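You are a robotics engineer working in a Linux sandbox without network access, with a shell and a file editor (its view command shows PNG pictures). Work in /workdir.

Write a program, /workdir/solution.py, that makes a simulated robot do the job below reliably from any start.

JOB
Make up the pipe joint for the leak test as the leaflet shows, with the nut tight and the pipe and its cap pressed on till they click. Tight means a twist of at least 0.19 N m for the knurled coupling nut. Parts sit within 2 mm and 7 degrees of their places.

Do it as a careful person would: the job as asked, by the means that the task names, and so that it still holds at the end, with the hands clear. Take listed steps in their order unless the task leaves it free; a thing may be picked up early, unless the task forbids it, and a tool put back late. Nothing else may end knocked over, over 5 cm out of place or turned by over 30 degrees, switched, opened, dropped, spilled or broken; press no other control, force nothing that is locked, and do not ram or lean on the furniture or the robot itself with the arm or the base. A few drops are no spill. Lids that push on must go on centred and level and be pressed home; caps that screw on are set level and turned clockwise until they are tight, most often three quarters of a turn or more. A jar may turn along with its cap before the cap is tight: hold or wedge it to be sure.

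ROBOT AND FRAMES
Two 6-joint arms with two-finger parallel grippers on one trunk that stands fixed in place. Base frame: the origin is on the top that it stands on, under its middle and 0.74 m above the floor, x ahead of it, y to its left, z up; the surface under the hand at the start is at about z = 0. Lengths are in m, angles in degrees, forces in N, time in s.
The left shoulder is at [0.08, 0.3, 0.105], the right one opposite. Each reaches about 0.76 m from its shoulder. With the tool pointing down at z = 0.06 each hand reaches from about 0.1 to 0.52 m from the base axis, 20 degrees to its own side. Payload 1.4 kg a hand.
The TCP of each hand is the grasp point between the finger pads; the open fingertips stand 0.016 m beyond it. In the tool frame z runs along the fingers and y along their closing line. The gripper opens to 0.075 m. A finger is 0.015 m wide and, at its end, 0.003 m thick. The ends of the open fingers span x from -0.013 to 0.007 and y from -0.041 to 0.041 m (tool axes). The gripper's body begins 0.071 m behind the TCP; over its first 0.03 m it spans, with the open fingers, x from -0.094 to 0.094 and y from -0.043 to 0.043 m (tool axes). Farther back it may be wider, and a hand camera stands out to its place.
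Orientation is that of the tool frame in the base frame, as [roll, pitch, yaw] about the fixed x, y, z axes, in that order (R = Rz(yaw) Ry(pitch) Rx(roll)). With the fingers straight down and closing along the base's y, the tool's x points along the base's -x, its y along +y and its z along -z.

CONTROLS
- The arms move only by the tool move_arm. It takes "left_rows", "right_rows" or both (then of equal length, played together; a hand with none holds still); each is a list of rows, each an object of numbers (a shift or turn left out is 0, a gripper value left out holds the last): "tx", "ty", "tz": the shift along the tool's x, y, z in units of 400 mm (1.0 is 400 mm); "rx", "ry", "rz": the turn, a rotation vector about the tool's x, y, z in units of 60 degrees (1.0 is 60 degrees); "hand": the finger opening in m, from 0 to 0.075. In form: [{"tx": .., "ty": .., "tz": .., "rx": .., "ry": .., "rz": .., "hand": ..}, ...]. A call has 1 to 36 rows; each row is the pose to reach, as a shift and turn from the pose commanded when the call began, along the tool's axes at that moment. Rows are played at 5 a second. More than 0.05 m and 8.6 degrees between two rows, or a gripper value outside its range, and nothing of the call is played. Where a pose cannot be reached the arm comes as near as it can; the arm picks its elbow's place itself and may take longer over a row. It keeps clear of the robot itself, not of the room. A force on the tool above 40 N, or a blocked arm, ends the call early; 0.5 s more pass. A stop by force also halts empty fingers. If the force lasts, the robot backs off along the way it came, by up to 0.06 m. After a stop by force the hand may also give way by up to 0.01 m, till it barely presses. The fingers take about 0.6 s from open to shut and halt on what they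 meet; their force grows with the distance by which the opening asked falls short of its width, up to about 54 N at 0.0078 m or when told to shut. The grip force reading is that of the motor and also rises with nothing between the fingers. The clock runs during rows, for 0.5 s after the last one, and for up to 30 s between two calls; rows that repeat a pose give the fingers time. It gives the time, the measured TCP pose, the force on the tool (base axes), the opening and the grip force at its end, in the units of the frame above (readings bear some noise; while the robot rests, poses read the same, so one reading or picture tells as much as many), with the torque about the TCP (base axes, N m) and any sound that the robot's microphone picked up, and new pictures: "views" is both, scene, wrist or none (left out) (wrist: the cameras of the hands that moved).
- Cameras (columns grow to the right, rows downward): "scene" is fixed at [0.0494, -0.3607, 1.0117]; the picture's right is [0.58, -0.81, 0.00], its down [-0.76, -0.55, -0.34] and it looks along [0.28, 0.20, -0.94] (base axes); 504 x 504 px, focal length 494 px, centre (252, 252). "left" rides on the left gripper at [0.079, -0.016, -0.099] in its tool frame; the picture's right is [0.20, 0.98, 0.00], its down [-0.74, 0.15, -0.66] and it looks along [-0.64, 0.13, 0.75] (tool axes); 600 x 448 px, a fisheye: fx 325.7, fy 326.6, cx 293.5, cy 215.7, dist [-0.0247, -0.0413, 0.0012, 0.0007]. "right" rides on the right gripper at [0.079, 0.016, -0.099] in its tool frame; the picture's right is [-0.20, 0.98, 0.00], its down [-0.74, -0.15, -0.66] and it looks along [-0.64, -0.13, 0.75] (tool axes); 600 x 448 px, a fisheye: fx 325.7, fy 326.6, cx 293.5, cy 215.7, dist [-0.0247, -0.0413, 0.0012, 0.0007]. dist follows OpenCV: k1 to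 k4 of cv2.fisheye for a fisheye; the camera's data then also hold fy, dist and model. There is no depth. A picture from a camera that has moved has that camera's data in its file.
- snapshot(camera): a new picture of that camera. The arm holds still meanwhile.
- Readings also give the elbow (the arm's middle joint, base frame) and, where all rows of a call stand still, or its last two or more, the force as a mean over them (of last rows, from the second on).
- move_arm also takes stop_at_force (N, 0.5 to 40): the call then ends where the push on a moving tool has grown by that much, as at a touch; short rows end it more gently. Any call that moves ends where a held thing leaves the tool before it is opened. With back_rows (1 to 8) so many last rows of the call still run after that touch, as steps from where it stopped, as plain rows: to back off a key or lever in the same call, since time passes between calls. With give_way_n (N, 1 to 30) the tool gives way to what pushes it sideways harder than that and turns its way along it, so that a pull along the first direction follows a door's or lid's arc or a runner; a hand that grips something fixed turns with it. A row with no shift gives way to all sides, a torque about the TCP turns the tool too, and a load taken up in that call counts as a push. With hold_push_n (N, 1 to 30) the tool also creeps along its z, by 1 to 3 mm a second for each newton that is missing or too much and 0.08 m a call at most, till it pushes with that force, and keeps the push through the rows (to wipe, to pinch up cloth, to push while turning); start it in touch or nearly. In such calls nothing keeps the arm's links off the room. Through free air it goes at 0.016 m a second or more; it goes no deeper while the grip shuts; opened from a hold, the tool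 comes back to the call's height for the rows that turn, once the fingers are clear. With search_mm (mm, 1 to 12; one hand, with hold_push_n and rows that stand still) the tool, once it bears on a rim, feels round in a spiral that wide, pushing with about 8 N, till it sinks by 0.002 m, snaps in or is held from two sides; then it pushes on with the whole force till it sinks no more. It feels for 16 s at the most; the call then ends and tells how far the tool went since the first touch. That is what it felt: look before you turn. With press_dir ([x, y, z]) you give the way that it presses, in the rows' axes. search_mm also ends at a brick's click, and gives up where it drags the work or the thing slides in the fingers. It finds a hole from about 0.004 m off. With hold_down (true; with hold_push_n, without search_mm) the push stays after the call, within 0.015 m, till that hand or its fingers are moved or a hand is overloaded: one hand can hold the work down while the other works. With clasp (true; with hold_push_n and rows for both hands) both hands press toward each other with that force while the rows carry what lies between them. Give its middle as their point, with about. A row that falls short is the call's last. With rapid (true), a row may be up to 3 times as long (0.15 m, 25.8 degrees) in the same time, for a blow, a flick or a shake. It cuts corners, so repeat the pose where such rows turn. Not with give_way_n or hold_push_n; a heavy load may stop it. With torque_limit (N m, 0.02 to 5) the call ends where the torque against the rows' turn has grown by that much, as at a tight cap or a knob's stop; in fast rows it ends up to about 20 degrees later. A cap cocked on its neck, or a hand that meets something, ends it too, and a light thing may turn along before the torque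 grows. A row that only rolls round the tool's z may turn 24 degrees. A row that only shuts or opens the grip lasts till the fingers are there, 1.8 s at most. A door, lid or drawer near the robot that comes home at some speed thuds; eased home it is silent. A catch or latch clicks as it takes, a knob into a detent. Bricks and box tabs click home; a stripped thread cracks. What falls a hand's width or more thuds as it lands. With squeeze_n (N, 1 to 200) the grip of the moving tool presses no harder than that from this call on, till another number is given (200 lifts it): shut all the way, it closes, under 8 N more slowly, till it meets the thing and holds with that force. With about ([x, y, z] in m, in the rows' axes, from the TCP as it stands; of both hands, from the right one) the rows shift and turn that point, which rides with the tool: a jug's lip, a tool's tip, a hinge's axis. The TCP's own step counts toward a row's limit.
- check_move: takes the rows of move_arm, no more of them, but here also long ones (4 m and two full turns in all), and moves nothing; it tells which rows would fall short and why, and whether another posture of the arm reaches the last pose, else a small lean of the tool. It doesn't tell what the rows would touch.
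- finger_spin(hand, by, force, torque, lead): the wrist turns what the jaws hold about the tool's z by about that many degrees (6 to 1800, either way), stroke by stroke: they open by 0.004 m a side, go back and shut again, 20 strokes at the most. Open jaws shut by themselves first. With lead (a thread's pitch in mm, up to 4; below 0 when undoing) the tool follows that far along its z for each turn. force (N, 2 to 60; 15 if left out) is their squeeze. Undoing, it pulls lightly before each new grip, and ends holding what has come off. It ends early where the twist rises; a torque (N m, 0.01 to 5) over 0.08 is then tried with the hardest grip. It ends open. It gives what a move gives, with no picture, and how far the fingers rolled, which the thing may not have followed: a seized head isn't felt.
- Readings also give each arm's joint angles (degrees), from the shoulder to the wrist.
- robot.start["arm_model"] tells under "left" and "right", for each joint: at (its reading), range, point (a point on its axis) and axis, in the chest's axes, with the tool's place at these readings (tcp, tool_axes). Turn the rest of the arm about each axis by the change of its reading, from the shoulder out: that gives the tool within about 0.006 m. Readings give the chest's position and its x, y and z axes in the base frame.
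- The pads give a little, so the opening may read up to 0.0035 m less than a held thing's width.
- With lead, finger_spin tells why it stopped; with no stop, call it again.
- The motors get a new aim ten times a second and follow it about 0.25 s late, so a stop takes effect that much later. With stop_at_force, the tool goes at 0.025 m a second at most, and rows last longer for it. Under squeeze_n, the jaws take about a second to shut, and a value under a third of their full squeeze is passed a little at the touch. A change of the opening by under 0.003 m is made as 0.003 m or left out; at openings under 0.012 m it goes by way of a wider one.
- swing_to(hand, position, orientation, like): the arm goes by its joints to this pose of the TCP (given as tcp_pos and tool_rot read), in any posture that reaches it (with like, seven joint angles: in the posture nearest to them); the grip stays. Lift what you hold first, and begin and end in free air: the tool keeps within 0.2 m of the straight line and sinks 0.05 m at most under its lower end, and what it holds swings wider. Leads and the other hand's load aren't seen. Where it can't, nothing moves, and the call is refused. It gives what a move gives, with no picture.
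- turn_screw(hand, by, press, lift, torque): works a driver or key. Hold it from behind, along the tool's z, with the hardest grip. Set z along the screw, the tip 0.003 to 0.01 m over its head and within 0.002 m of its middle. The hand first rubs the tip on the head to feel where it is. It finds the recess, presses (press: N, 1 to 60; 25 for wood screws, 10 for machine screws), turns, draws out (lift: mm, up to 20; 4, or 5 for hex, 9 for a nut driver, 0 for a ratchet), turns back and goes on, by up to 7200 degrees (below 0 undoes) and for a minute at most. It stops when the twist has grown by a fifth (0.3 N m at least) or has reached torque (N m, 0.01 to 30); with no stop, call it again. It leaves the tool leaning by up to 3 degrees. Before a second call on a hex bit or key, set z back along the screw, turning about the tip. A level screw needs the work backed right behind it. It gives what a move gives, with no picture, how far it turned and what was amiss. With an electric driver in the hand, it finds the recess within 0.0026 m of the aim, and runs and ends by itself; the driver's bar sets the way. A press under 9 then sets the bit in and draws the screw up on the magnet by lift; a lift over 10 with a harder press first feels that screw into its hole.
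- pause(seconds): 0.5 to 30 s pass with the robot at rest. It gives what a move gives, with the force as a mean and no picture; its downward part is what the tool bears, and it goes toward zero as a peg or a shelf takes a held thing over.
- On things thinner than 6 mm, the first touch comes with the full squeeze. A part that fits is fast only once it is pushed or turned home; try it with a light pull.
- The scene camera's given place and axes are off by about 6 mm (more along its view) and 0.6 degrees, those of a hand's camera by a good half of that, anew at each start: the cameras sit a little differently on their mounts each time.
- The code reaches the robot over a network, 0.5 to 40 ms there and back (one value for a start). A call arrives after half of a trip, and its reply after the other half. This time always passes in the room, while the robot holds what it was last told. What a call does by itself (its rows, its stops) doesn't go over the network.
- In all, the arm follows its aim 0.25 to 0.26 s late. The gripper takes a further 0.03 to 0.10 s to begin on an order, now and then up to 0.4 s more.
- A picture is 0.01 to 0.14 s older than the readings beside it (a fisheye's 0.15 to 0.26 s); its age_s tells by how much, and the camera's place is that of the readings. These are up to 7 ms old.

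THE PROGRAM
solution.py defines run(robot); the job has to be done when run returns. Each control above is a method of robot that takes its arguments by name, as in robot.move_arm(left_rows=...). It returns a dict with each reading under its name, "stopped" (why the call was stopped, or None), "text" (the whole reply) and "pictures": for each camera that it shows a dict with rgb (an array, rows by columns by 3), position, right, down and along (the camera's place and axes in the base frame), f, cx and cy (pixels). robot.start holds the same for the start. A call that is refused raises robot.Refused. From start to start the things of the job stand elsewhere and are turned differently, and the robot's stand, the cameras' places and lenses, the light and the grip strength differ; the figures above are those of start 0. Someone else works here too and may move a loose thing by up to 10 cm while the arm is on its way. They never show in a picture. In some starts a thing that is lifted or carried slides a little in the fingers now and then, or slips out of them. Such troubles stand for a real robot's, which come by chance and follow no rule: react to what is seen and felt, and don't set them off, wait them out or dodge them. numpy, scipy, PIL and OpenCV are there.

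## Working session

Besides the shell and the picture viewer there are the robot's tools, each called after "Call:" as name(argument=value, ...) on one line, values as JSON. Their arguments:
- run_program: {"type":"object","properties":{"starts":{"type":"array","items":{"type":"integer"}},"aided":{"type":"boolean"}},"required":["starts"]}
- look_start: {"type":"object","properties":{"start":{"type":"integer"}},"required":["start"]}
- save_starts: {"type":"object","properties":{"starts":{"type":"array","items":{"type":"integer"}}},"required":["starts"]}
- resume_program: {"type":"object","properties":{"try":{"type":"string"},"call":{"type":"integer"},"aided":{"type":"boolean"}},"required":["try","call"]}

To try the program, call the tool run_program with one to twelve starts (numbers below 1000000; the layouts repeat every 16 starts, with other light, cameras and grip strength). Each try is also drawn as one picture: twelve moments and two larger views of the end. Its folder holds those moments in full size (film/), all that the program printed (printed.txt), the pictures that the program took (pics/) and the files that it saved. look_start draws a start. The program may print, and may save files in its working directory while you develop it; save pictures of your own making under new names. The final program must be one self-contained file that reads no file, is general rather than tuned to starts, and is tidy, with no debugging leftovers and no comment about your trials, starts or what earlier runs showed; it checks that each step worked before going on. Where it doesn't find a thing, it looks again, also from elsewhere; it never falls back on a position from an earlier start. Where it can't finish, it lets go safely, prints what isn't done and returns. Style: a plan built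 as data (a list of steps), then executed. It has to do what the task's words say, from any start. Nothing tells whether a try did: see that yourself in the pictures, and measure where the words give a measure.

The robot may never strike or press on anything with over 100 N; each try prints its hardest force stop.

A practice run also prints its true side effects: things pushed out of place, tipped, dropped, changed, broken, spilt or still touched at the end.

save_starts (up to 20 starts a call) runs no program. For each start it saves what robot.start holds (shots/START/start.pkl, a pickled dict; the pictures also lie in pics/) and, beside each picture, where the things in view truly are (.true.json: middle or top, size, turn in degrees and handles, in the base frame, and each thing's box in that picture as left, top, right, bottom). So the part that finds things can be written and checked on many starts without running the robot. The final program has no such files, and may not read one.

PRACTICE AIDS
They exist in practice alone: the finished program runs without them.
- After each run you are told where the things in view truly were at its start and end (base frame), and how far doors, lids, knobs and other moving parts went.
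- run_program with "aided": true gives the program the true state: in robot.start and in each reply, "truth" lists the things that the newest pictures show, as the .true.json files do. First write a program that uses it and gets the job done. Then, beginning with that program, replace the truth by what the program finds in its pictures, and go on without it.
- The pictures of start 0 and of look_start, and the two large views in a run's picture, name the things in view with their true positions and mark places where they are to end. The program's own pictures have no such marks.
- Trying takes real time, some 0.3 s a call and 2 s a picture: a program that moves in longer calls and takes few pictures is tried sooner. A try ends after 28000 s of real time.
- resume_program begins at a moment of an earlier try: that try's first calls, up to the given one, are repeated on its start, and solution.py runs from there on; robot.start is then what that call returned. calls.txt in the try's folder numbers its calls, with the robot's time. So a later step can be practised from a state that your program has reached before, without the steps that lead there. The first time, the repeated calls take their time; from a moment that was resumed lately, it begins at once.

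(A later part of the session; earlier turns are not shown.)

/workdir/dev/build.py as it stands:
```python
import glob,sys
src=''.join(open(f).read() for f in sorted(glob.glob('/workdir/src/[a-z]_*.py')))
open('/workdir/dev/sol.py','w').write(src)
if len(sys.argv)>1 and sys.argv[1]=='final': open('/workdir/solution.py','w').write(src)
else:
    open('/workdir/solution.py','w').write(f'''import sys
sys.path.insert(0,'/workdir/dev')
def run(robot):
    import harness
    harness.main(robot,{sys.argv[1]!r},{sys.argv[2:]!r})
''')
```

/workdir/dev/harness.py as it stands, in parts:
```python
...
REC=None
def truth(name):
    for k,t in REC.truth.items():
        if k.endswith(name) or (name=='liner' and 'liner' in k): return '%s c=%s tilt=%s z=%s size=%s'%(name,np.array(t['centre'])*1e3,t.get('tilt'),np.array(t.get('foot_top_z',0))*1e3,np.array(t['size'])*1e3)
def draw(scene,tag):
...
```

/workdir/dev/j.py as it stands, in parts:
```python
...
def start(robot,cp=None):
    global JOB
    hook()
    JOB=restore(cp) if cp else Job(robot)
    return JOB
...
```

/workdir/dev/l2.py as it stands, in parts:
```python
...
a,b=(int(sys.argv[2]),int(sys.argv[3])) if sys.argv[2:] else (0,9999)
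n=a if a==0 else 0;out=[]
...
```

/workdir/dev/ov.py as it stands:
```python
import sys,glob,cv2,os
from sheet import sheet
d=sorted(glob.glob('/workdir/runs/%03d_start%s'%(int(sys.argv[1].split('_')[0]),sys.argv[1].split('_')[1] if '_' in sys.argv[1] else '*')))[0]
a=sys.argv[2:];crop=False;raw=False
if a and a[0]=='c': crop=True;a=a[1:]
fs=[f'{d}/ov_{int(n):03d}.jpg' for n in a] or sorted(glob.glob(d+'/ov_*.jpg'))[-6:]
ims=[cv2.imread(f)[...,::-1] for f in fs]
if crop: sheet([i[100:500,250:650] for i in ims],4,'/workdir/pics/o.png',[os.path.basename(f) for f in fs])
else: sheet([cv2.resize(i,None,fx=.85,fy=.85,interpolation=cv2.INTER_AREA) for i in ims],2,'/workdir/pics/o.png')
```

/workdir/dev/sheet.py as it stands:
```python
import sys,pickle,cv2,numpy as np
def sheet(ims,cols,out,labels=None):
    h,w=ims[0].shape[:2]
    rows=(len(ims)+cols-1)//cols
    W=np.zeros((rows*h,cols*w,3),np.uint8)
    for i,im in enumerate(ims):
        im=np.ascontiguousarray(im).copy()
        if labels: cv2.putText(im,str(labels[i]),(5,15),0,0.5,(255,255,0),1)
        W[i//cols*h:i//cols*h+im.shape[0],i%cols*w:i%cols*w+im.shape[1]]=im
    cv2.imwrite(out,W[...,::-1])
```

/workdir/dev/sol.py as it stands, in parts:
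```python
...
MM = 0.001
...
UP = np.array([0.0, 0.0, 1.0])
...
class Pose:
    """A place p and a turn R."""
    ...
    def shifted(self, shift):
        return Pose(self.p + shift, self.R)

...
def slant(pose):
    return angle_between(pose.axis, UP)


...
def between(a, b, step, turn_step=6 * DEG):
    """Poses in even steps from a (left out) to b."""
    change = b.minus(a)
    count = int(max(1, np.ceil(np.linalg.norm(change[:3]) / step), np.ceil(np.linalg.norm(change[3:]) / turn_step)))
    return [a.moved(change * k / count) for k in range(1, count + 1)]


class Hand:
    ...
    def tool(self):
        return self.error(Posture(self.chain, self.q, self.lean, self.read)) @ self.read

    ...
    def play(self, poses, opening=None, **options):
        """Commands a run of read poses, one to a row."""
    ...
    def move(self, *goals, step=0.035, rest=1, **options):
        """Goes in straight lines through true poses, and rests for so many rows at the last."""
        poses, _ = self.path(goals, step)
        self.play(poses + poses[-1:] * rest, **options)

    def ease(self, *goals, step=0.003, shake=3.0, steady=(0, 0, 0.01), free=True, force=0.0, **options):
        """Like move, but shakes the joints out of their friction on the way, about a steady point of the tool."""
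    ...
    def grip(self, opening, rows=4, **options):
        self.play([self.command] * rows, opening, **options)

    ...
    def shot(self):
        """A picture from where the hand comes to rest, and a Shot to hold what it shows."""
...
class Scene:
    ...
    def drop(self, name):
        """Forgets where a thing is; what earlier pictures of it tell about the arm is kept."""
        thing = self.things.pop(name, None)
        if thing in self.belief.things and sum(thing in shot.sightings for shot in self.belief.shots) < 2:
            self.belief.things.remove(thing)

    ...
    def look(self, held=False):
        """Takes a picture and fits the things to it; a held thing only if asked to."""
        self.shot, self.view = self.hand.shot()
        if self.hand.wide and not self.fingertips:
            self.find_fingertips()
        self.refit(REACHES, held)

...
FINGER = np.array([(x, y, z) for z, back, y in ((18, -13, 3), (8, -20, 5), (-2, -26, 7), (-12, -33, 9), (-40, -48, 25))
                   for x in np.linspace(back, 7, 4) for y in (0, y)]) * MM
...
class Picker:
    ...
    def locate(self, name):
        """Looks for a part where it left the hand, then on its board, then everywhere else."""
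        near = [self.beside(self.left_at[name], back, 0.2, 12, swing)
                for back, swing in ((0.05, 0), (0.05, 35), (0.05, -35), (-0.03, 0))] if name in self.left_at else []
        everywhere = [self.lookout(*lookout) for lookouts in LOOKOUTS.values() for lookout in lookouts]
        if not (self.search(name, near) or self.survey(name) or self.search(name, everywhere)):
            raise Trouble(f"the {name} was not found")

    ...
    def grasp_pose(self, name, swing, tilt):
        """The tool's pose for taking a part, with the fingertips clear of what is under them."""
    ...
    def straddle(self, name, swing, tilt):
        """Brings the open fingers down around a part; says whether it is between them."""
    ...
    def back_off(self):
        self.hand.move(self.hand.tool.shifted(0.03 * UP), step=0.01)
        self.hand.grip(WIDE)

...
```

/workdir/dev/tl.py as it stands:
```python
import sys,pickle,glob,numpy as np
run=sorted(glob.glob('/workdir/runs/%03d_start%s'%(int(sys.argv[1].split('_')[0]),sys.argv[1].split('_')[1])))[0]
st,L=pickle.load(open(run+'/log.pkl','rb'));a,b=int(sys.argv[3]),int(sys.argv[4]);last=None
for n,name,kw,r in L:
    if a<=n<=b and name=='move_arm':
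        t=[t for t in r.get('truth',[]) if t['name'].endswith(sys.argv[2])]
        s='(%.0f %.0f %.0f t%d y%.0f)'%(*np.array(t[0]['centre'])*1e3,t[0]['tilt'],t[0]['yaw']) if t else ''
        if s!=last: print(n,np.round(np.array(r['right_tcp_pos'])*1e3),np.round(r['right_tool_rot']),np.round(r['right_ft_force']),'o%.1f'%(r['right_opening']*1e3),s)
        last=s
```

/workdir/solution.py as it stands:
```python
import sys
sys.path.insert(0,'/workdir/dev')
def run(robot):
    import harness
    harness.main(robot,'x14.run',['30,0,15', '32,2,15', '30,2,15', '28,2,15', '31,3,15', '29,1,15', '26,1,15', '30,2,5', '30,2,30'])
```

View /workdir/pics/o.png

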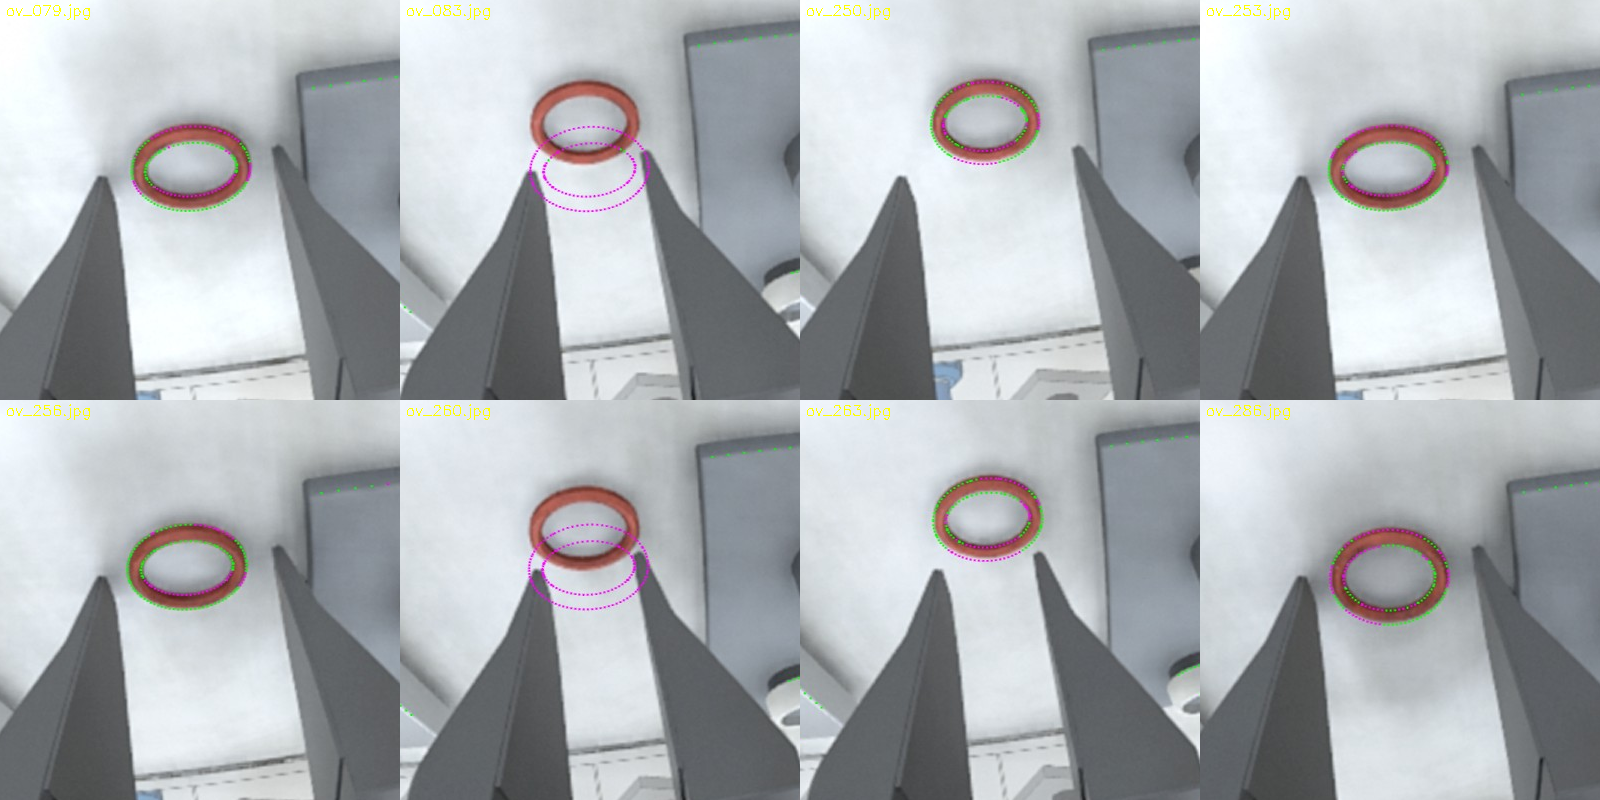

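```bash
cd /workdir/dev; ls ../runs | grep -E "^05[2-5]"; grep -n -E "straddle|lift|pick|TROUBLE|choose" ../runs/052_start67/log.txt | head -40; python tl.py 52_67 seal 0 400 | head -50
```

```text
052_start67
053_start70
054_start67
055_start71
055_start72
18:  > choose_grip seal -> (30, 15)
31:  > straddle seal 30 15 -> True
39:  > lift seal -> True
40:  > pick seal -> None
45:TROUBLE the seal slipped out
67:  > choose_grip seal -> (0, 15)
88:  > straddle seal 0 15 -> True
97:  > lift seal -> False
111:  > choose_grip seal -> (-30, 15)
132:  > straddle seal -30 15 -> True
140:  > lift seal -> True
141:  > pick seal -> None
171:  > choose_grip thrust ring -> (-15, 15)
197:  > straddle thrust ring -15 15 -> True
204:  > lift thrust ring -> True
205:  > pick thrust ring -> None
622:TROUBLE the thrust ring would not go on
115 [265. -60. 197.] [-179.   16. -128.] [-1. -0. -0.] o74.9 (249 87 11 t0 y0)
130 [247.  94.  30.] [-179.   16.  -83.] [0. 1. 0.] o31.0 (248 87 11 t0 y0)
132 [247.  94.  30.] [-179.   16.  -84.] [ 0. -0.  1.] o33.3 (248 87 11 t0 y-1)
133 [247.  94.  47.] [-179.   16.  -84.] [ 0.  0. -0.] o33.3 (248 87 28 t0 y-1)
136 [ 272. -198.  197.] [-179.   16. -151.] [1. 1. 1.] o33.1 (256 -65 3 t180 y117)
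169 [255. -61.  20.] [-179.   16. -127.] [ 0. -2.  1.] o32.5 (256 -65 3 t180 y118)
170 [255. -62.  35.] [-179.   16. -127.] [-0.  0. -1.] o32.5 (255 -66 3 t180 y119)
173 [256. -59.  20.] [-179.   16. -127.] [-0. -0.  2.] o32.5 (255 -66 3 t180 y121)
198 [254. -61.  19.] [-180.   16. -157.] [-0. -1.  1.] o30.6 (254 -65 3 t180 y122)
200 [254. -62.  20.] [-179.   16. -157.] [-0. -2.  1.] o32.7 (255 -67 3 t180 y124)
201 [254. -64.  34.] [-179.   16. -157.] [-1.  0. -1.] o32.9 (254 -68 17 t180 y124)
204 [ 269. -200.  195.] [-178.   16. -152.] [1. 0. 1.] o32.9 (267 -201 179 t179 y129)
207 [ 269. -201.  178.] [-178.   16. -152.] [-1. -1. -0.] o32.9 (267 -202 163 t179 y129)
210 [ 268. -199.  180.] [-178.   16. -152.] [0. 1. 1.] o32.9 (266 -200 164 t179 y129)
216 [ 269. -199.  177.] [-178.   16. -152.] [-1.  0.  0.] o32.9 (268 -200 161 t179 y129)
256 [ 266. -200.  176.] [-179.   15. -152.] [-1. -1. 21.] o32.1 (268 -200 161 t179 y130)
259 [ 267. -200.  185.] [-179.   14. -152.] [-1.  1.  0.] o31.9 (268 -200 161 t174 y130)
268 [ 264. -202.  171.] [-179.   14. -152.] [-2.  0. 24.] o31.9 (268 -200 160 t175 y130)
271 [ 266. -201.  177.] [-179.   13. -152.] [-1. -1. -4.] o31.9 (268 -200 160 t171 y130)
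277 [ 266. -200.  178.] [-179.   14. -152.] [ 1. -0. -4.] o31.9 (268 -200 160 t170 y130)
280 [ 266. -201.  178.] [-179.   15. -152.] [ 0.  0. -4.] o31.9 (268 -200 160 t169 y130)
283 [ 266. -201.  178.] [-179.   15. -152.] [ 0. -1. -2.] o31.9 (268 -200 161 t168 y130)
286 [ 266. -200.  179.] [-179.   14. -152.] [-0. -1. -3.] o31.9 (268 -200 161 t167 y130)
289 [ 266. -200.  179.] [-179.   15. -152.] [-0. -0. -2.] o31.9 (269 -200 161 t167 y130)
292 [ 266. -201.  178.] [-179.   16. -152.] [-1. -1.  4.] o31.9 (269 -199 161 t168 y130)
295 [ 266. -200.  174.] [-179.   16. -152.] [-1. -1. 18.] o31.9 (269 -199 160 t172 y130)
298 [ 267. -200.  180.] [-179.   13. -152.] [-0. -0. -8.] o31.9 (269 -199 161 t165 y130)
301 [ 267. -200.  181.] [-179.   17. -152.] [-0. -1.  0.] o31.9 (269 -199 162 t162 y130)
304 [ 267. -200.  181.] [-179.   16. -152.] [-2. -1. -0.] o31.9 (269 -199 162 t162 y129)
310 [ 267. -200.  180.] [-179.   16. -152.] [-3. -1.  0.] o31.9 (269 -199 161 t163 y129)
313 [ 268. -200.  180.] [-179.   16. -152.] [-2. -1.  1.] o31.9 (270 -199 161 t163 y129)
319 [ 269. -200.  178.] [-179.   18. -152.] [-3. -1.  8.] o31.9 (271 -198 160 t167 y130)
322 [ 268. -200.  174.] [-179.   18. -152.] [-3.  0. 18.] o31.9 (271 -199 160 t167 y129)
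328 [ 268. -199.  178.] [-179.   17. -152.] [-2. -1.  8.] o31.9 (271 -198 160 t167 y129)
334 [ 269. -199.  178.] [-179.   15. -152.] [ 1. -1.  0.] o31.9 (271 -198 160 t166 y129)
337 [ 270. -199.  178.] [-179.   17. -152.] [-1. -1.  1.] o31.9 (272 -198 161 t168 y129)
340 [ 270. -199.  178.] [-179.   17. -152.] [-0.  0.  4.] o31.9 (272 -198 160 t168 y129)
343 [ 270. -200.  178.] [-179.   17. -152.] [-0. -1.  3.] o31.9 (272 -198 160 t167 y129)
355 [ 268. -200.  177.] [-179.   18. -152.] [-1.  0. 10.] o31.9 (272 -198 161 t168 y129)
358 [ 268. -200.  174.] [-179.   18. -152.] [ 0.  0. 19.] o31.9 (271 -198 160 t168 y129)
361 [ 270. -199.  185.] [-179.   15. -152.] [ 1. -1. -1.] o31.9 (271 -198 159 t158 y126)
364 [ 266. -200.  178.] [-178.   18. -151.] [-0. -0.  2.] o31.9 (272 -198 159 t159 y126)
379 [ 267. -200.  178.] [-178.   18. -152.] [-1. -0.  4.] o31.9 (272 -198 159 t158 y126)
382 [ 267. -200.  177.] [-178.   20. -152.] [-2. -0. 10.] o31.9 (272 -198 159 t155 y126)
388 [ 267. -199.  178.] [-178.   17. -152.] [-0. -0.  4.] o31.9 (272 -198 159 t152 y126)
391 [ 267. -200.  177.] [-179.   18. -152.] [ 0. -1.  4.] o31.9 (272 -198 159 t153 y126)
400 [ 268. -200.  177.] [-178.   18. -152.] [-2.  1.  4.] o31.9 (272 -198 159 t154 y126)
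```

```bash
cd /workdir/dev; python l2.py 52_67 160 206 | cut -c1-220; cat > x15.py <<'EOF'
"""flat seal picks, with pictures"""
from harness import *
import j,harness as H
def T():
    t=H.REC.truth['rubber seal'];return '(%.0f %.0f %.0f t%d) %s'%(*np.array(t['centre'])*1e3,t['tilt'],np.array(t['size'])*1e3)
def run(robot,*sets):
    job=j.start(robot,'069_start91/cp_n67.pkl');hand,sc=job.hand,job.scene
    for s in sets:
        mode,pinch,push,tilt=s.split(',');pinch,push,tilt=map(float,(pinch,push,tilt))
        swing=-45
        if 'seal' not in sc: job.left_at['seal']=np.array(H.REC.truth['rubber seal']['centre']);job.locate('seal')
        if slant(sc['seal'].pose)>10: print('not flat');return
        if not job.straddle('seal',swing,tilt): print(s,'no straddle');sc.drop('seal');job.back_off();continue
        if mode=='w':
            g=job.grasp_pose('seal',swing,tilt)@Pose([0,0.0135,0])
            hand.move(job.grasp_pose('seal',swing,tilt).shifted(0.012*UP),step=0.005)
            hand.ease(g.shifted(0.012*UP),opening=0.018);sc.look()
            for _ in range(2):
                hand.ease(job.grasp_pose('seal',swing,tilt).shifted(-push*MM*UP)@Pose([0,0.0135,0]),free=False);sc.look()
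        elif push:
            hand.ease(job.grasp_pose('seal',swing,tilt).shifted(-push*MM*UP),free=False);sc.look()
        z1=hand.tool(FINGER)[:,2].min();f=hand.force[2]
        hand.grip(pinch*MM);o=hand.opening;sq=hand.squeeze
        sc.shot,sc.view=hand.shot();n=H.REC.n;draw(sc,s);a0=T()
        low=hand.command;here=hand.tool
        hand.play(between(low,low.shifted(0.026*UP),0.002)+[low.shifted(0.026*UP)])
        sc.shot,sc.view=hand.shot();draw(sc,s);a=T();b=''
        if H.REC.truth['rubber seal']['centre'][2]>0.01:
            up=hand.tool;hand.move(up.shifted(0.08*UP),up.shifted([-0.08,0,0.08]),up.shifted(0.08*UP),up)
            sc.shot,sc.view=hand.shot();draw(sc,s);b=T()
            hand.ease(here.shifted(0.002*UP),free=False)
        hand.grip(0.016 if mode=='w' else 0.046);sc.drop('seal');job.back_off()
        print(s,n,'tips %.1f F%.0f o%.1f/%.1f'%(z1*1e3,f,o*1e3,sq),a0,a,b[:22])
EOF
python build.py x15.run o,33.3,0,15 o,32.8,0,15 o,30,0,15 o,20,0,15 w,0,0,15 w,0,0,15 w,0,0,5
```

```text
    look stand:0.50/9 grip r:0.84/73 seal:0.69/112
#161 9 z19.4 F-0,-1,1 o48.1/0 @163 | sta.40/8 gri.82/71 sea.61/100
#164 9 z19.6 F1,1,2 o48.1/0 @166 | sta.34/7 gri.83/72 sea.56/92
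  > straddle seal 0 15 -> True
#167 4 h31.0 z19.5 F-0,0,0 o31.0/0
#168 2 h37.5 z19.6 F-0,-1,2 o37.0/0
#169 3 h32.8 z19.6 F0,-2,1 o32.5/0
#170 12 z35.4 F-0,0,-1 o32.5/0 @172 | seal loc [ 2.9 . 16.0] tilt .2 foot [ 51.2 124.8 16.6] T(255 -66 z0 t180 y119)
#173 6 z20.3 F-0,-0,2 o32.5/0
  > lift seal -> False
#174 4 h48.0 z19.7 F2,1,2 o47.5/0
#175 5 z46.7 F-1,0,-1 o47.5/0
#176 4 h75.0 z47.5 F-0,0,-0 o74.5/0
#177 14 z198.5 F-0,1,-0 o74.5/0 @179 | sta.77/122 pip.93/108 cap.94/75 gri1.00/48 thr.56/35 lin.95/36
  > find seal -> True
#180 8 z188.8 F-0,-1,-2 o74.5/0 @182 | sta.77/82 pip.92/123 gri1.00/59 thr.58/41 sea1.00/77
  > search seal -> True
  > choose_grip seal -> (-30, 15)
#183 11 z63.8 F0,0,0 o74.5/0 @185 | sta.46/69 pip.89/18 thr.44/50 lin.88/46 sea.95/124
#186 11 h48.0 z37.4 F0,-0,-0 o47.5/0 @188 | sta.67/89 thr.56/63 lin.86/51 sea.75/117
#189 13 z19.6 F-1,-0,0 o47.5/0 @191 | sta.43/37 thr.77/59 lin.94/58 sea.64/105
#192 9 z19.3 F-1,-1,2 o47.5/0 @194 | sta.48/42 thr.73/59 lin.97/60 sea.70/114
#195 9 z19.3 F-0,-1,2 o47.5/0 @197 | sta.36/32 thr.78/63 lin.97/60 sea.74/121
  > straddle seal -30 15 -> True
#198 4 h31.0 z19.3 F-0,-1,1 o30.6/1
#199 2 h37.5 z19.7 F-0,-1,2 o37.6/0
#200 3 h32.8 z19.6 F-0,-2,1 o32.7/0
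#201 12 z34.2 F-1,0,-1 o32.9/0 @203 | sea.76/127 seal loc [ 2.9 .1 16.5] tilt 1.2 foot [ 49.5 123.5 13.5] T(255 -68 z14 t180 y124)
  > lift seal -> True
  > pick seal -> None
#204 13 z195.1 F1,0,1 o32.9/1 @206 | pip.94/115 sea.73/119 seal loc [ 2.9 .0 16.6] tilt .1 foot [ .0 -.6 175.9] T(267 -201 z176 t179 y129)
```

Call:
resume_program(try="069_start91", call=214, aided=true)

```text
start 91: the program ran to its end; ended at 682 s after 234 calls; force stops 0; side effects: none; picture: runs/071_start91/film.png
truly, at the start (base frame, m): fitting stand middle [0.38, -0.2, 0.043], turned -90.0 degrees; rubber seal middle [0.35, 0.04, 0.023], turned -90.0 degrees; thrust ring middle [0.35, 0.12, 0.022], turned -90.0 degrees; grip ring middle [0.44, 0.04, 0.023], turned -90.0 degrees; pipe liner middle [0.453, 0.136, 0.022], turned -65.0 degrees; marked pipe middle [0.425, -0.511, 0.068], turned -69.0 degrees; knurled coupling nut middle [0.359, -0.529, 0.029], turned 3.0 degrees; push-on cap middle [0.339, -0.44, 0.031], turned 56.0 degrees; coupling board middle [0.364, -0.491, 0.014], turned -69.0 degrees; ring board middle [0.395, 0.08, 0.012], turned -90.0 degrees
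truly, at the end (base frame, m): fitting stand middle [0.38, -0.2, 0.043], turned -90.0 degrees; rubber seal middle [0.333, -0.069, 0.003], turned 83.0 degrees; thrust ring middle [0.35, 0.12, 0.022], turned -90.0 degrees; grip ring middle [0.441, 0.04, 0.023], turned -90.0 degrees; pipe liner middle [0.453, 0.136, 0.022], turned -65.0 degrees; marked pipe middle [0.367, -0.2, 0.1], turned -23.0 degrees; knurled coupling nut middle [0.359, -0.529, 0.029], turned 3.0 degrees; push-on cap middle [0.339, -0.44, 0.031], turned 56.0 degrees; ring board middle [0.396, 0.08, 0.012], turned -90.0 degrees; pipe joint leaflet middle [0.607, -0.199, 0.133], turned -90.0 degrees; coupling board middle [0.364, -0.491, 0.014], turned -69.0 degrees
o,33.3,0,15 79 tips 0.5 F0 o33.0/1.2 (328 -38 3 t180) [34. 34.  5.] (328 -38 25 t180) [34. 34.  5.] (326 -36 30 t180) [34.
o,32.8,0,15 108 tips 0.2 F1 o33.3/1.3 (327 -39 3 t180) [34. 34.  5.] (326 -39 24 t179) [34. 34.  5.] (325 -36 27 t180) [34.
o,30,0,15 140 tips 0.5 F0 o30.2/0.8 (326 -38 3 t180) [34. 34.  5.] (324 -40 3 t180) [34. 34.  5.] 
o,20,0,15 168 tips 0.6 F1 o20.4/2.8 (325 -39 3 t180) [34. 34.  5.] (324 -40 23 t180) [34. 34.  5.] (324 -38 26 t180) [34.
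w,0,0,15 213 tips 0.1 F1 o4.2/50.9 (326 -39 3 t180) [34. 34.  5.] (325 -40 21 t179) [34. 34.  5.] (325 -42 23 t179) [34.
w,0,0,15 252 tips 0.0 F0 o4.2/50.8 (333 -68 3 t179) [34. 34.  5.] (333 -69 26 t179) [34. 34.  5.] (332 -68 30 t178) [34.
w,0,0,5 291 tips -0.0 F1 o4.2/50.9 (335 -69 3 t180) [34. 34.  5.] (334 -70 24 t180) [34. 34.  5.] (333 -67 28 t180) [34.
```

```bash
cd /workdir/dev; ls ../runs/071_start91/ | grep ov_ | tr '\n' ' '; grep -n "hand 0.0000\|hand 0.0200\|hand 0.0300\|hand 0.0333\|hand 0.0328" ../runs/071_start91/log.txt | cut -c1-150
```

```text
ov_070.jpg ov_073.jpg ov_076.jpg ov_079.jpg ov_082.jpg ov_085.jpg ov_092.jpg ov_095.jpg ov_099.jpg ov_102.jpg ov_105.jpg ov_108.jpg ov_111.jpg ov_114.jpg ov_121.jpg ov_124.jpg ov_128.jpg ov_131.jpg ov_134.jpg ov_137.jpg ov_140.jpg ov_143.jpg ov_149.jpg ov_152.jpg ov_156.jpg ov_159.jpg ov_162.jpg ov_165.jpg ov_168.jpg ov_171.jpg ov_174.jpg ov_181.jpg ov_184.jpg ov_187.jpg ov_190.jpg ov_193.jpg ov_197.jpg ov_200.jpg ov_204.jpg ov_207.jpg ov_210.jpg ov_213.jpg ov_216.jpg ov_219.jpg ov_227.jpg ov_230.jpg ov_233.jpg ov_236.jpg ov_239.jpg ov_243.jpg ov_246.jpg ov_249.jpg ov_252.jpg ov_255.jpg ov_258.jpg ov_265.jpg ov_269.jpg ov_272.jpg ov_275.jpg ov_278.jpg ov_282.jpg ov_285.jpg ov_288.jpg ov_291.jpg ov_294.jpg ov_297.jpg 14:#77 move_arm 4 {} hand 0.0333 t 307.5 [0.332, -0.0432, 0.0172] F [-1.0, -1.4, -0.3] T [0.0, -0.02, 0.01] o 0.033 1.2 
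51:#106 move_arm 4 {} hand 0.0328 t 362.4 [0.3302, -0.0437, 0.017] F [-0.8, 0.4, 0.2] T [0.02, -0.05, -0.02] o 0.0333 1.3 
92:#138 move_arm 4 {} hand 0.0300 t 416.2 [0.3297, -0.0434, 0.0167] F [0.2, 1.7, 0.9] T [-0.03, 0.01, 0.02] o 0.0302 0.8 
129:#166 move_arm 4 {} hand 0.0200 t 462.0 [0.3282, -0.0447, 0.0169] F [0.3, 0.1, 1.1] T [0.02, -0.01, 0.0] o 0.0204 2.8 
187:#211 move_arm 4 {} hand 0.0000 t 533.8 [0.3266, -0.0309, 0.017] F [0.9, 0.8, 1.4] T [-0.02, 0.05, 0.02] o 0.0042 50.9 
237:#250 move_arm 4 {} hand 0.0000 t 598.7 [0.3344, -0.0591, 0.0168] F [0.9, 0.3, 0.3] T [0.04, 0.01, 0.03] o 0.0042 50.8 
287:#289 move_arm 4 {} hand 0.0000 t 663.4 [0.3375, -0.06, 0.0174] F [0.2, -0.7, -0.3] T [0.0, -0.04, 0.03] o 0.0042 50.9 
```

```bash
cd /workdir/dev; python ov.py 71_91 c 79 82 140 143 168 171 213 216
```

```text
(no output)
```

View /workdir/pics/o.png

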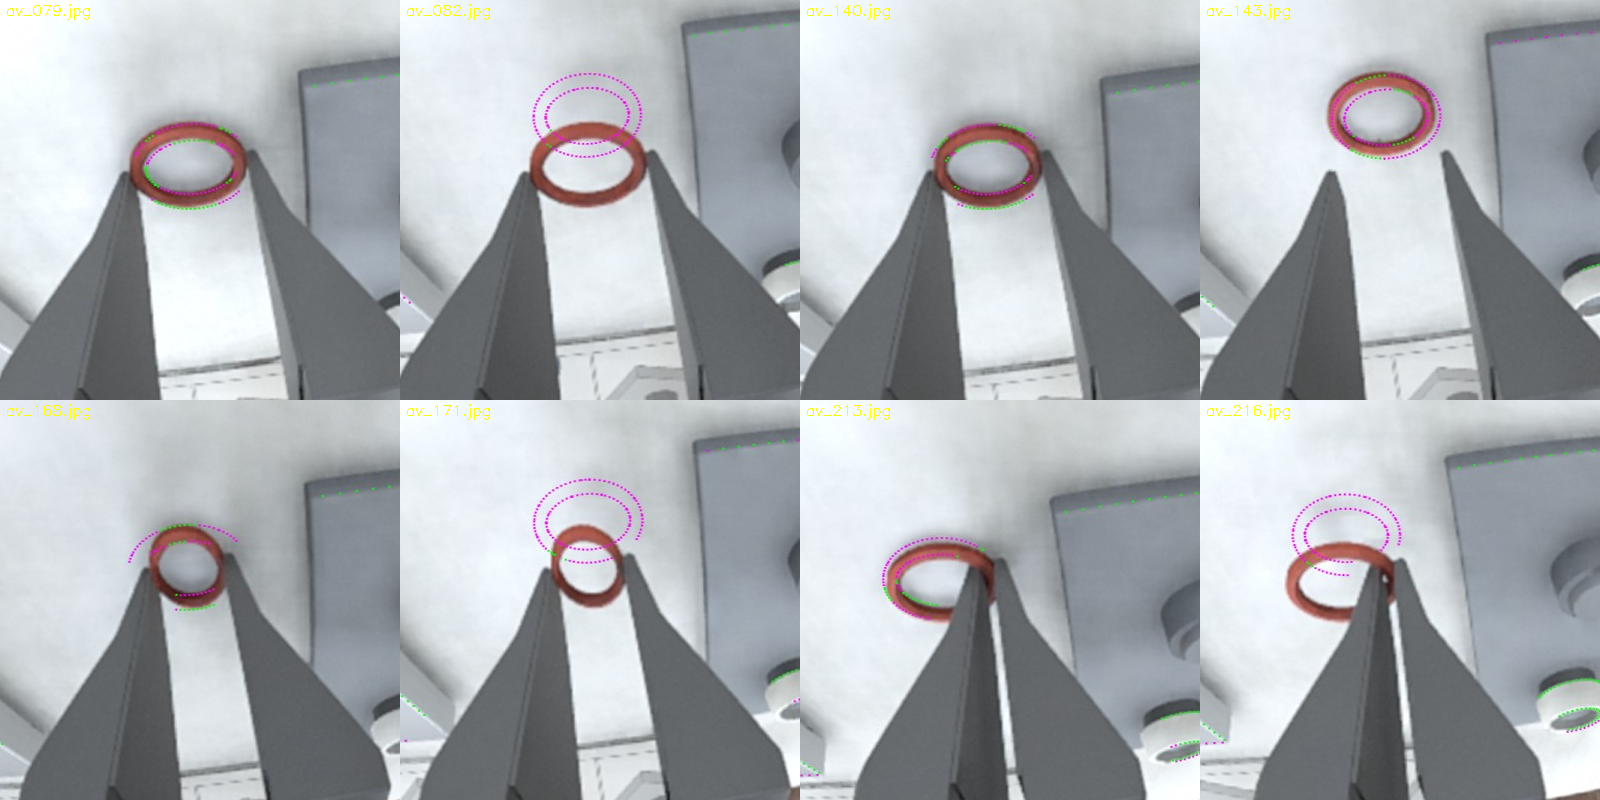

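```bash
cd /workdir/dev; grep -n -E "===== [23]|straddle seal|lift seal" ../runs/066_start77/log.txt; python l2.py 66_77 95 160 | cut -c1-200 | head -50
```

```text
112:===== 2 lay the seal on the pipe lag [-0.43 -0.01  0.04 -0.12  0.1  -0.06]
147:  > straddle seal 0 15 -> True
166:  > lift seal -> False
202:  > straddle seal 30 15 -> True
211:  > lift seal -> False
243:  > straddle seal -30 15 -> True
251:  > lift seal -> True
281:===== 3 push the seal home with the thrust ring lag [-0.18  0.44 -0.23  0.06  0.05 -0.04]
#95 2 h37.5 z31.0 F-2,-2,1 o37.2/0
#96 3 h32.7 z31.1 F0,-1,-0 o33.2/0
#97 2 h37.5 z31.1 F0,-0,-0 o37.2/0
#98 3 h32.5 z31.1 F-1,-2,-1 o32.9/5
#99 2 h37.5 z31.1 F1,1,-0 o37.8/0
#100 3 h32.7 z31.1 F-0,1,-0 o32.9/1
#101 12 z48.8 F-1,-0,-1 o32.9/0 @103 | sea.02/4 seal loc [. . 5.4] tilt .2 foot [ 65.8 243.6 37.7] T(348 51 z20 t0 y-88)
#104 6 z33.3 F-1,-2,0 o32.9/0
  > lift seal -> False
#105 4 h48.0 z32.3 F1,2,1 o47.7/0
#106 5 z58.3 F0,-0,-1 o47.7/0
#107 4 h75.0 z59.6 F1,1,1 o74.7/0
  > search seal -> False
#108 10 z197.9 F0,0,-0 o74.7/0 @110 | sta.78/63 pip.97/56
  > find ring board -> True
  > find seal -> True
  > find grip ring -> True
  > find liner -> True
  > find thrust ring -> True
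#111 5 z184.0 F-1,-2,-0 o74.7/0 @113 | sta.95/20 sea1.00/84 gri1.00/39 lin1.00/41 thr.48/43
  > survey seal -> True
  > choose_grip seal -> (30, 15)
#114 9 z74.7 F-3,-4,-1 o74.7/0 @116 | sea.81/113 gri1.00/108 thr.18/26
#117 11 h48.0 z53.2 F-1,-1,-1 o47.7/0 @119 | sea.85/135 gri.99/113 thr.15/13
#120 14 z30.3 F-1,-1,-0 o47.7/0 @122 | sea.78/128 gri.97/118 thr.16/14
#123 9 z31.3 F-1,-1,0 o47.7/0 @125 | sea.81/135 gri.94/115 thr.09/8
  > straddle seal 30 15 -> True
#126 4 h31.0 z31.4 F-1,-2,1 o32.2/8
#127 2 h37.5 z31.5 F-1,-1,-0 o37.2/0
#128 3 h32.6 z31.6 F-0,-1,-0 o32.5/2
#129 12 z50.6 F0,1,-1 o32.2/0 @131 | sea.03/6 seal loc [.7 . 5.7] tilt .7 foot [ 64.4 244.1 39.4] T(348 52 z20 t0 y-84)
#132 6 z36.9 F3,4,3 o32.5/2
  > lift seal -> False
#133 4 h48.0 z36.1 F1,1,2 o48.4/0
#134 5 z61.5 F1,0,-1 o48.4/0
#135 4 h75.0 z62.7 F1,1,0 o75.0/0
  > search seal -> False
#136 10 z198.2 F-0,0,-0 o75.0/0 @138 | sta.74/56 pip.98/51
  > find ring board -> True
  > find seal -> True
  > find grip ring -> True
  > find liner -> True
  > find thrust ring -> True
#139 5 z183.7 F-1,-2,-1 o75.0/0 @141 | sta.81/17 sea1.00/83 gri1.00/36 lin1.00/41 thr.46/40
  > survey seal -> True
  > choose_grip seal -> (-30, 15)
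#142 9 z73.8 F-2,-2,-1 o75.0/0 @144 | sta.69/8 sea.77/106 gri.93/86 lin.94/59 thr.28/30
#145 11 h48.0 z54.0 F-2,-3,-0 o48.0/0 @147 | sta.72/7 sea.82/131 gri.95/55 thr.35/61
#148 14 z31.1 F3,4,1 o48.0/0 @150 | sea.77/134 gri.97/57 thr.35/47
  > straddle seal -30 15 -> True
```

```bash
cd /workdir/dev; python - <<'EOF'
import cv2,glob
from sheet import sheet
fs=[f'/workdir/runs/066_start77/pics/{n}' for n in sorted(__import__('os').listdir('/workdir/runs/066_start77/pics')) if n.endswith('right.png') and int(n.split('_')[0]) in (116,119,125,131,150,157,158,159,160,161,162)]
print(fs)
ims=[cv2.resize(cv2.imread(f)[130:310,200:380,::-1],None,fx=2.6,fy=2.6,interpolation=cv2.INTER_CUBIC) for f in fs]
sheet(ims,3,'/workdir/pics/o.png',[f.split('/')[-1] for f in fs])
EOF
python l2.py 66_77 150 165 | cut -c1-200
```

```text
[]
    look seal:0.77/134 grip r:0.97/57 thrust:0.35/47
  > straddle seal -30 15 -> True
#151 4 h31.0 z30.8 F0,-0,-0 o32.2/7
#152 2 h37.5 z30.8 F-0,-1,-1 o37.2/0
#153 3 h32.6 z30.7 F0,0,0 o32.5/1
#154 12 z48.9 F0,-1,-1 o32.5/1 @156 | sea.79/138 seal loc [.0 .1 5.3] tilt .7 foot [ 66.1 244.5 37.7 ] T(349 52 z38 t1 y-83)
  > lift seal -> True
  > pick seal -> None
#157 16 z181.9 F1,0,2 o32.5/1 @159 | pip.88/112 sea.74/128 seal loc [.0 .6 5.0] tilt .4 foot [ 1.0 1.6 173.8] T(368 -199 z174 t1 y-85)
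#160 13 z170.1 F-0,-0,-0 o32.5/2 @162 | pip.85/98 sea.74/128 seal loc [.0 .6 5.0] tilt .2 foot [ .3 -.5 162.2] T(367 -201 z162 t1 y-86)
#163 9 z169.7 F-1,0,0 o32.5/2 @165 | pip.83/98 sea.74/128 seal loc [.0 .6 5.0] tilt .1 foot [ -.1 .6 161.8] T(367 -200 z162 t1 y-86)Traceback (most recent call last):
  File "<stdin>", line 6, in <module>
  File "/workdir/dev/sheet.py", line 3, in sheet
    h,w=ims[0].shape[:2]
        ~~~^^^
IndexError: list index out of range
```

View /workdir/pics/o.png

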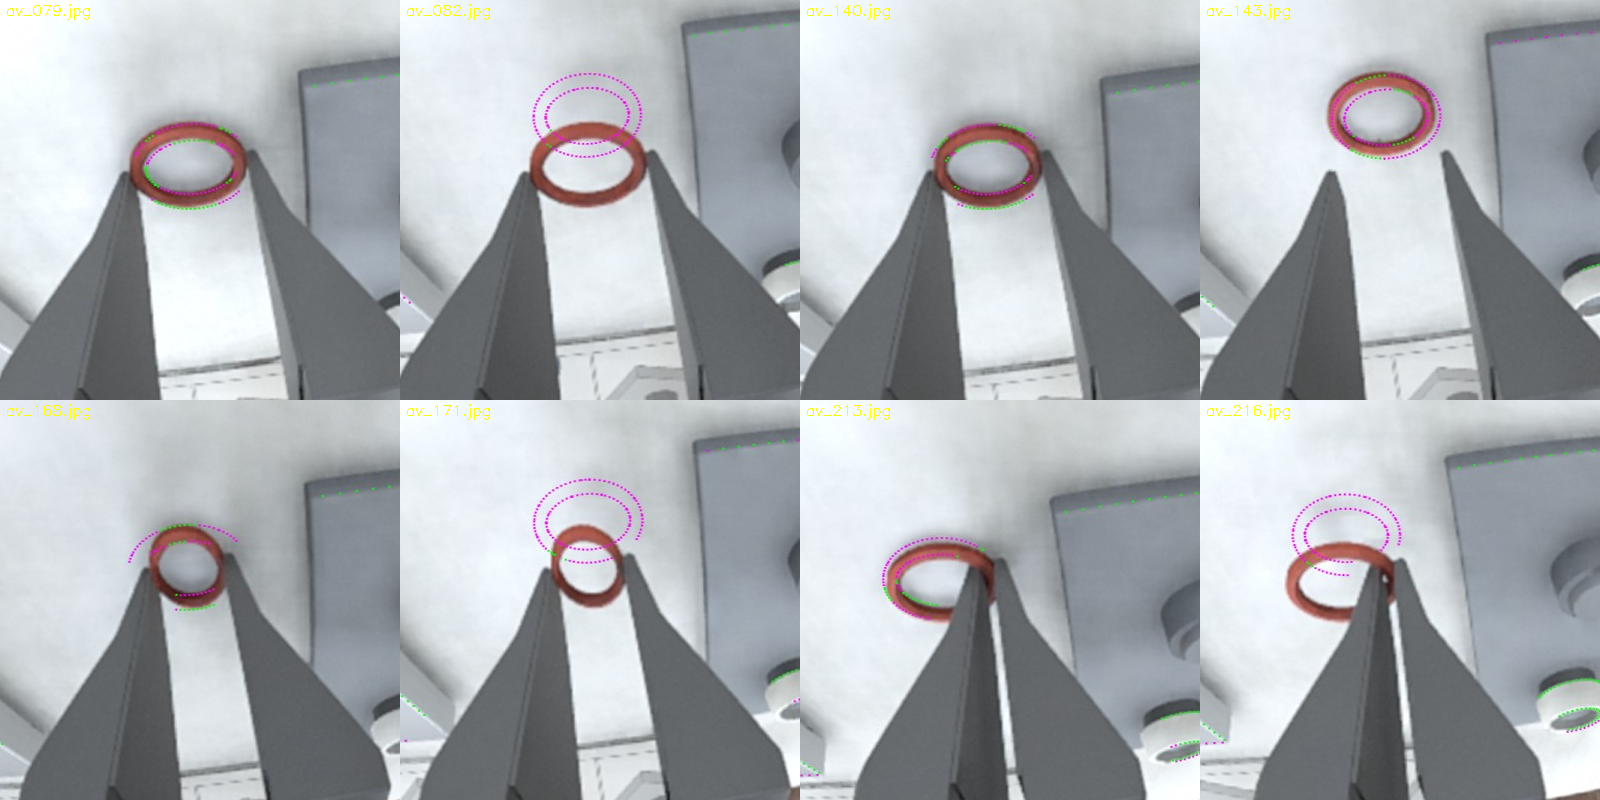

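```bash
cd /workdir/dev; python ov.py 66_77 c 116 119 125 131 144 150 156 159
```

```text
(no output)
```

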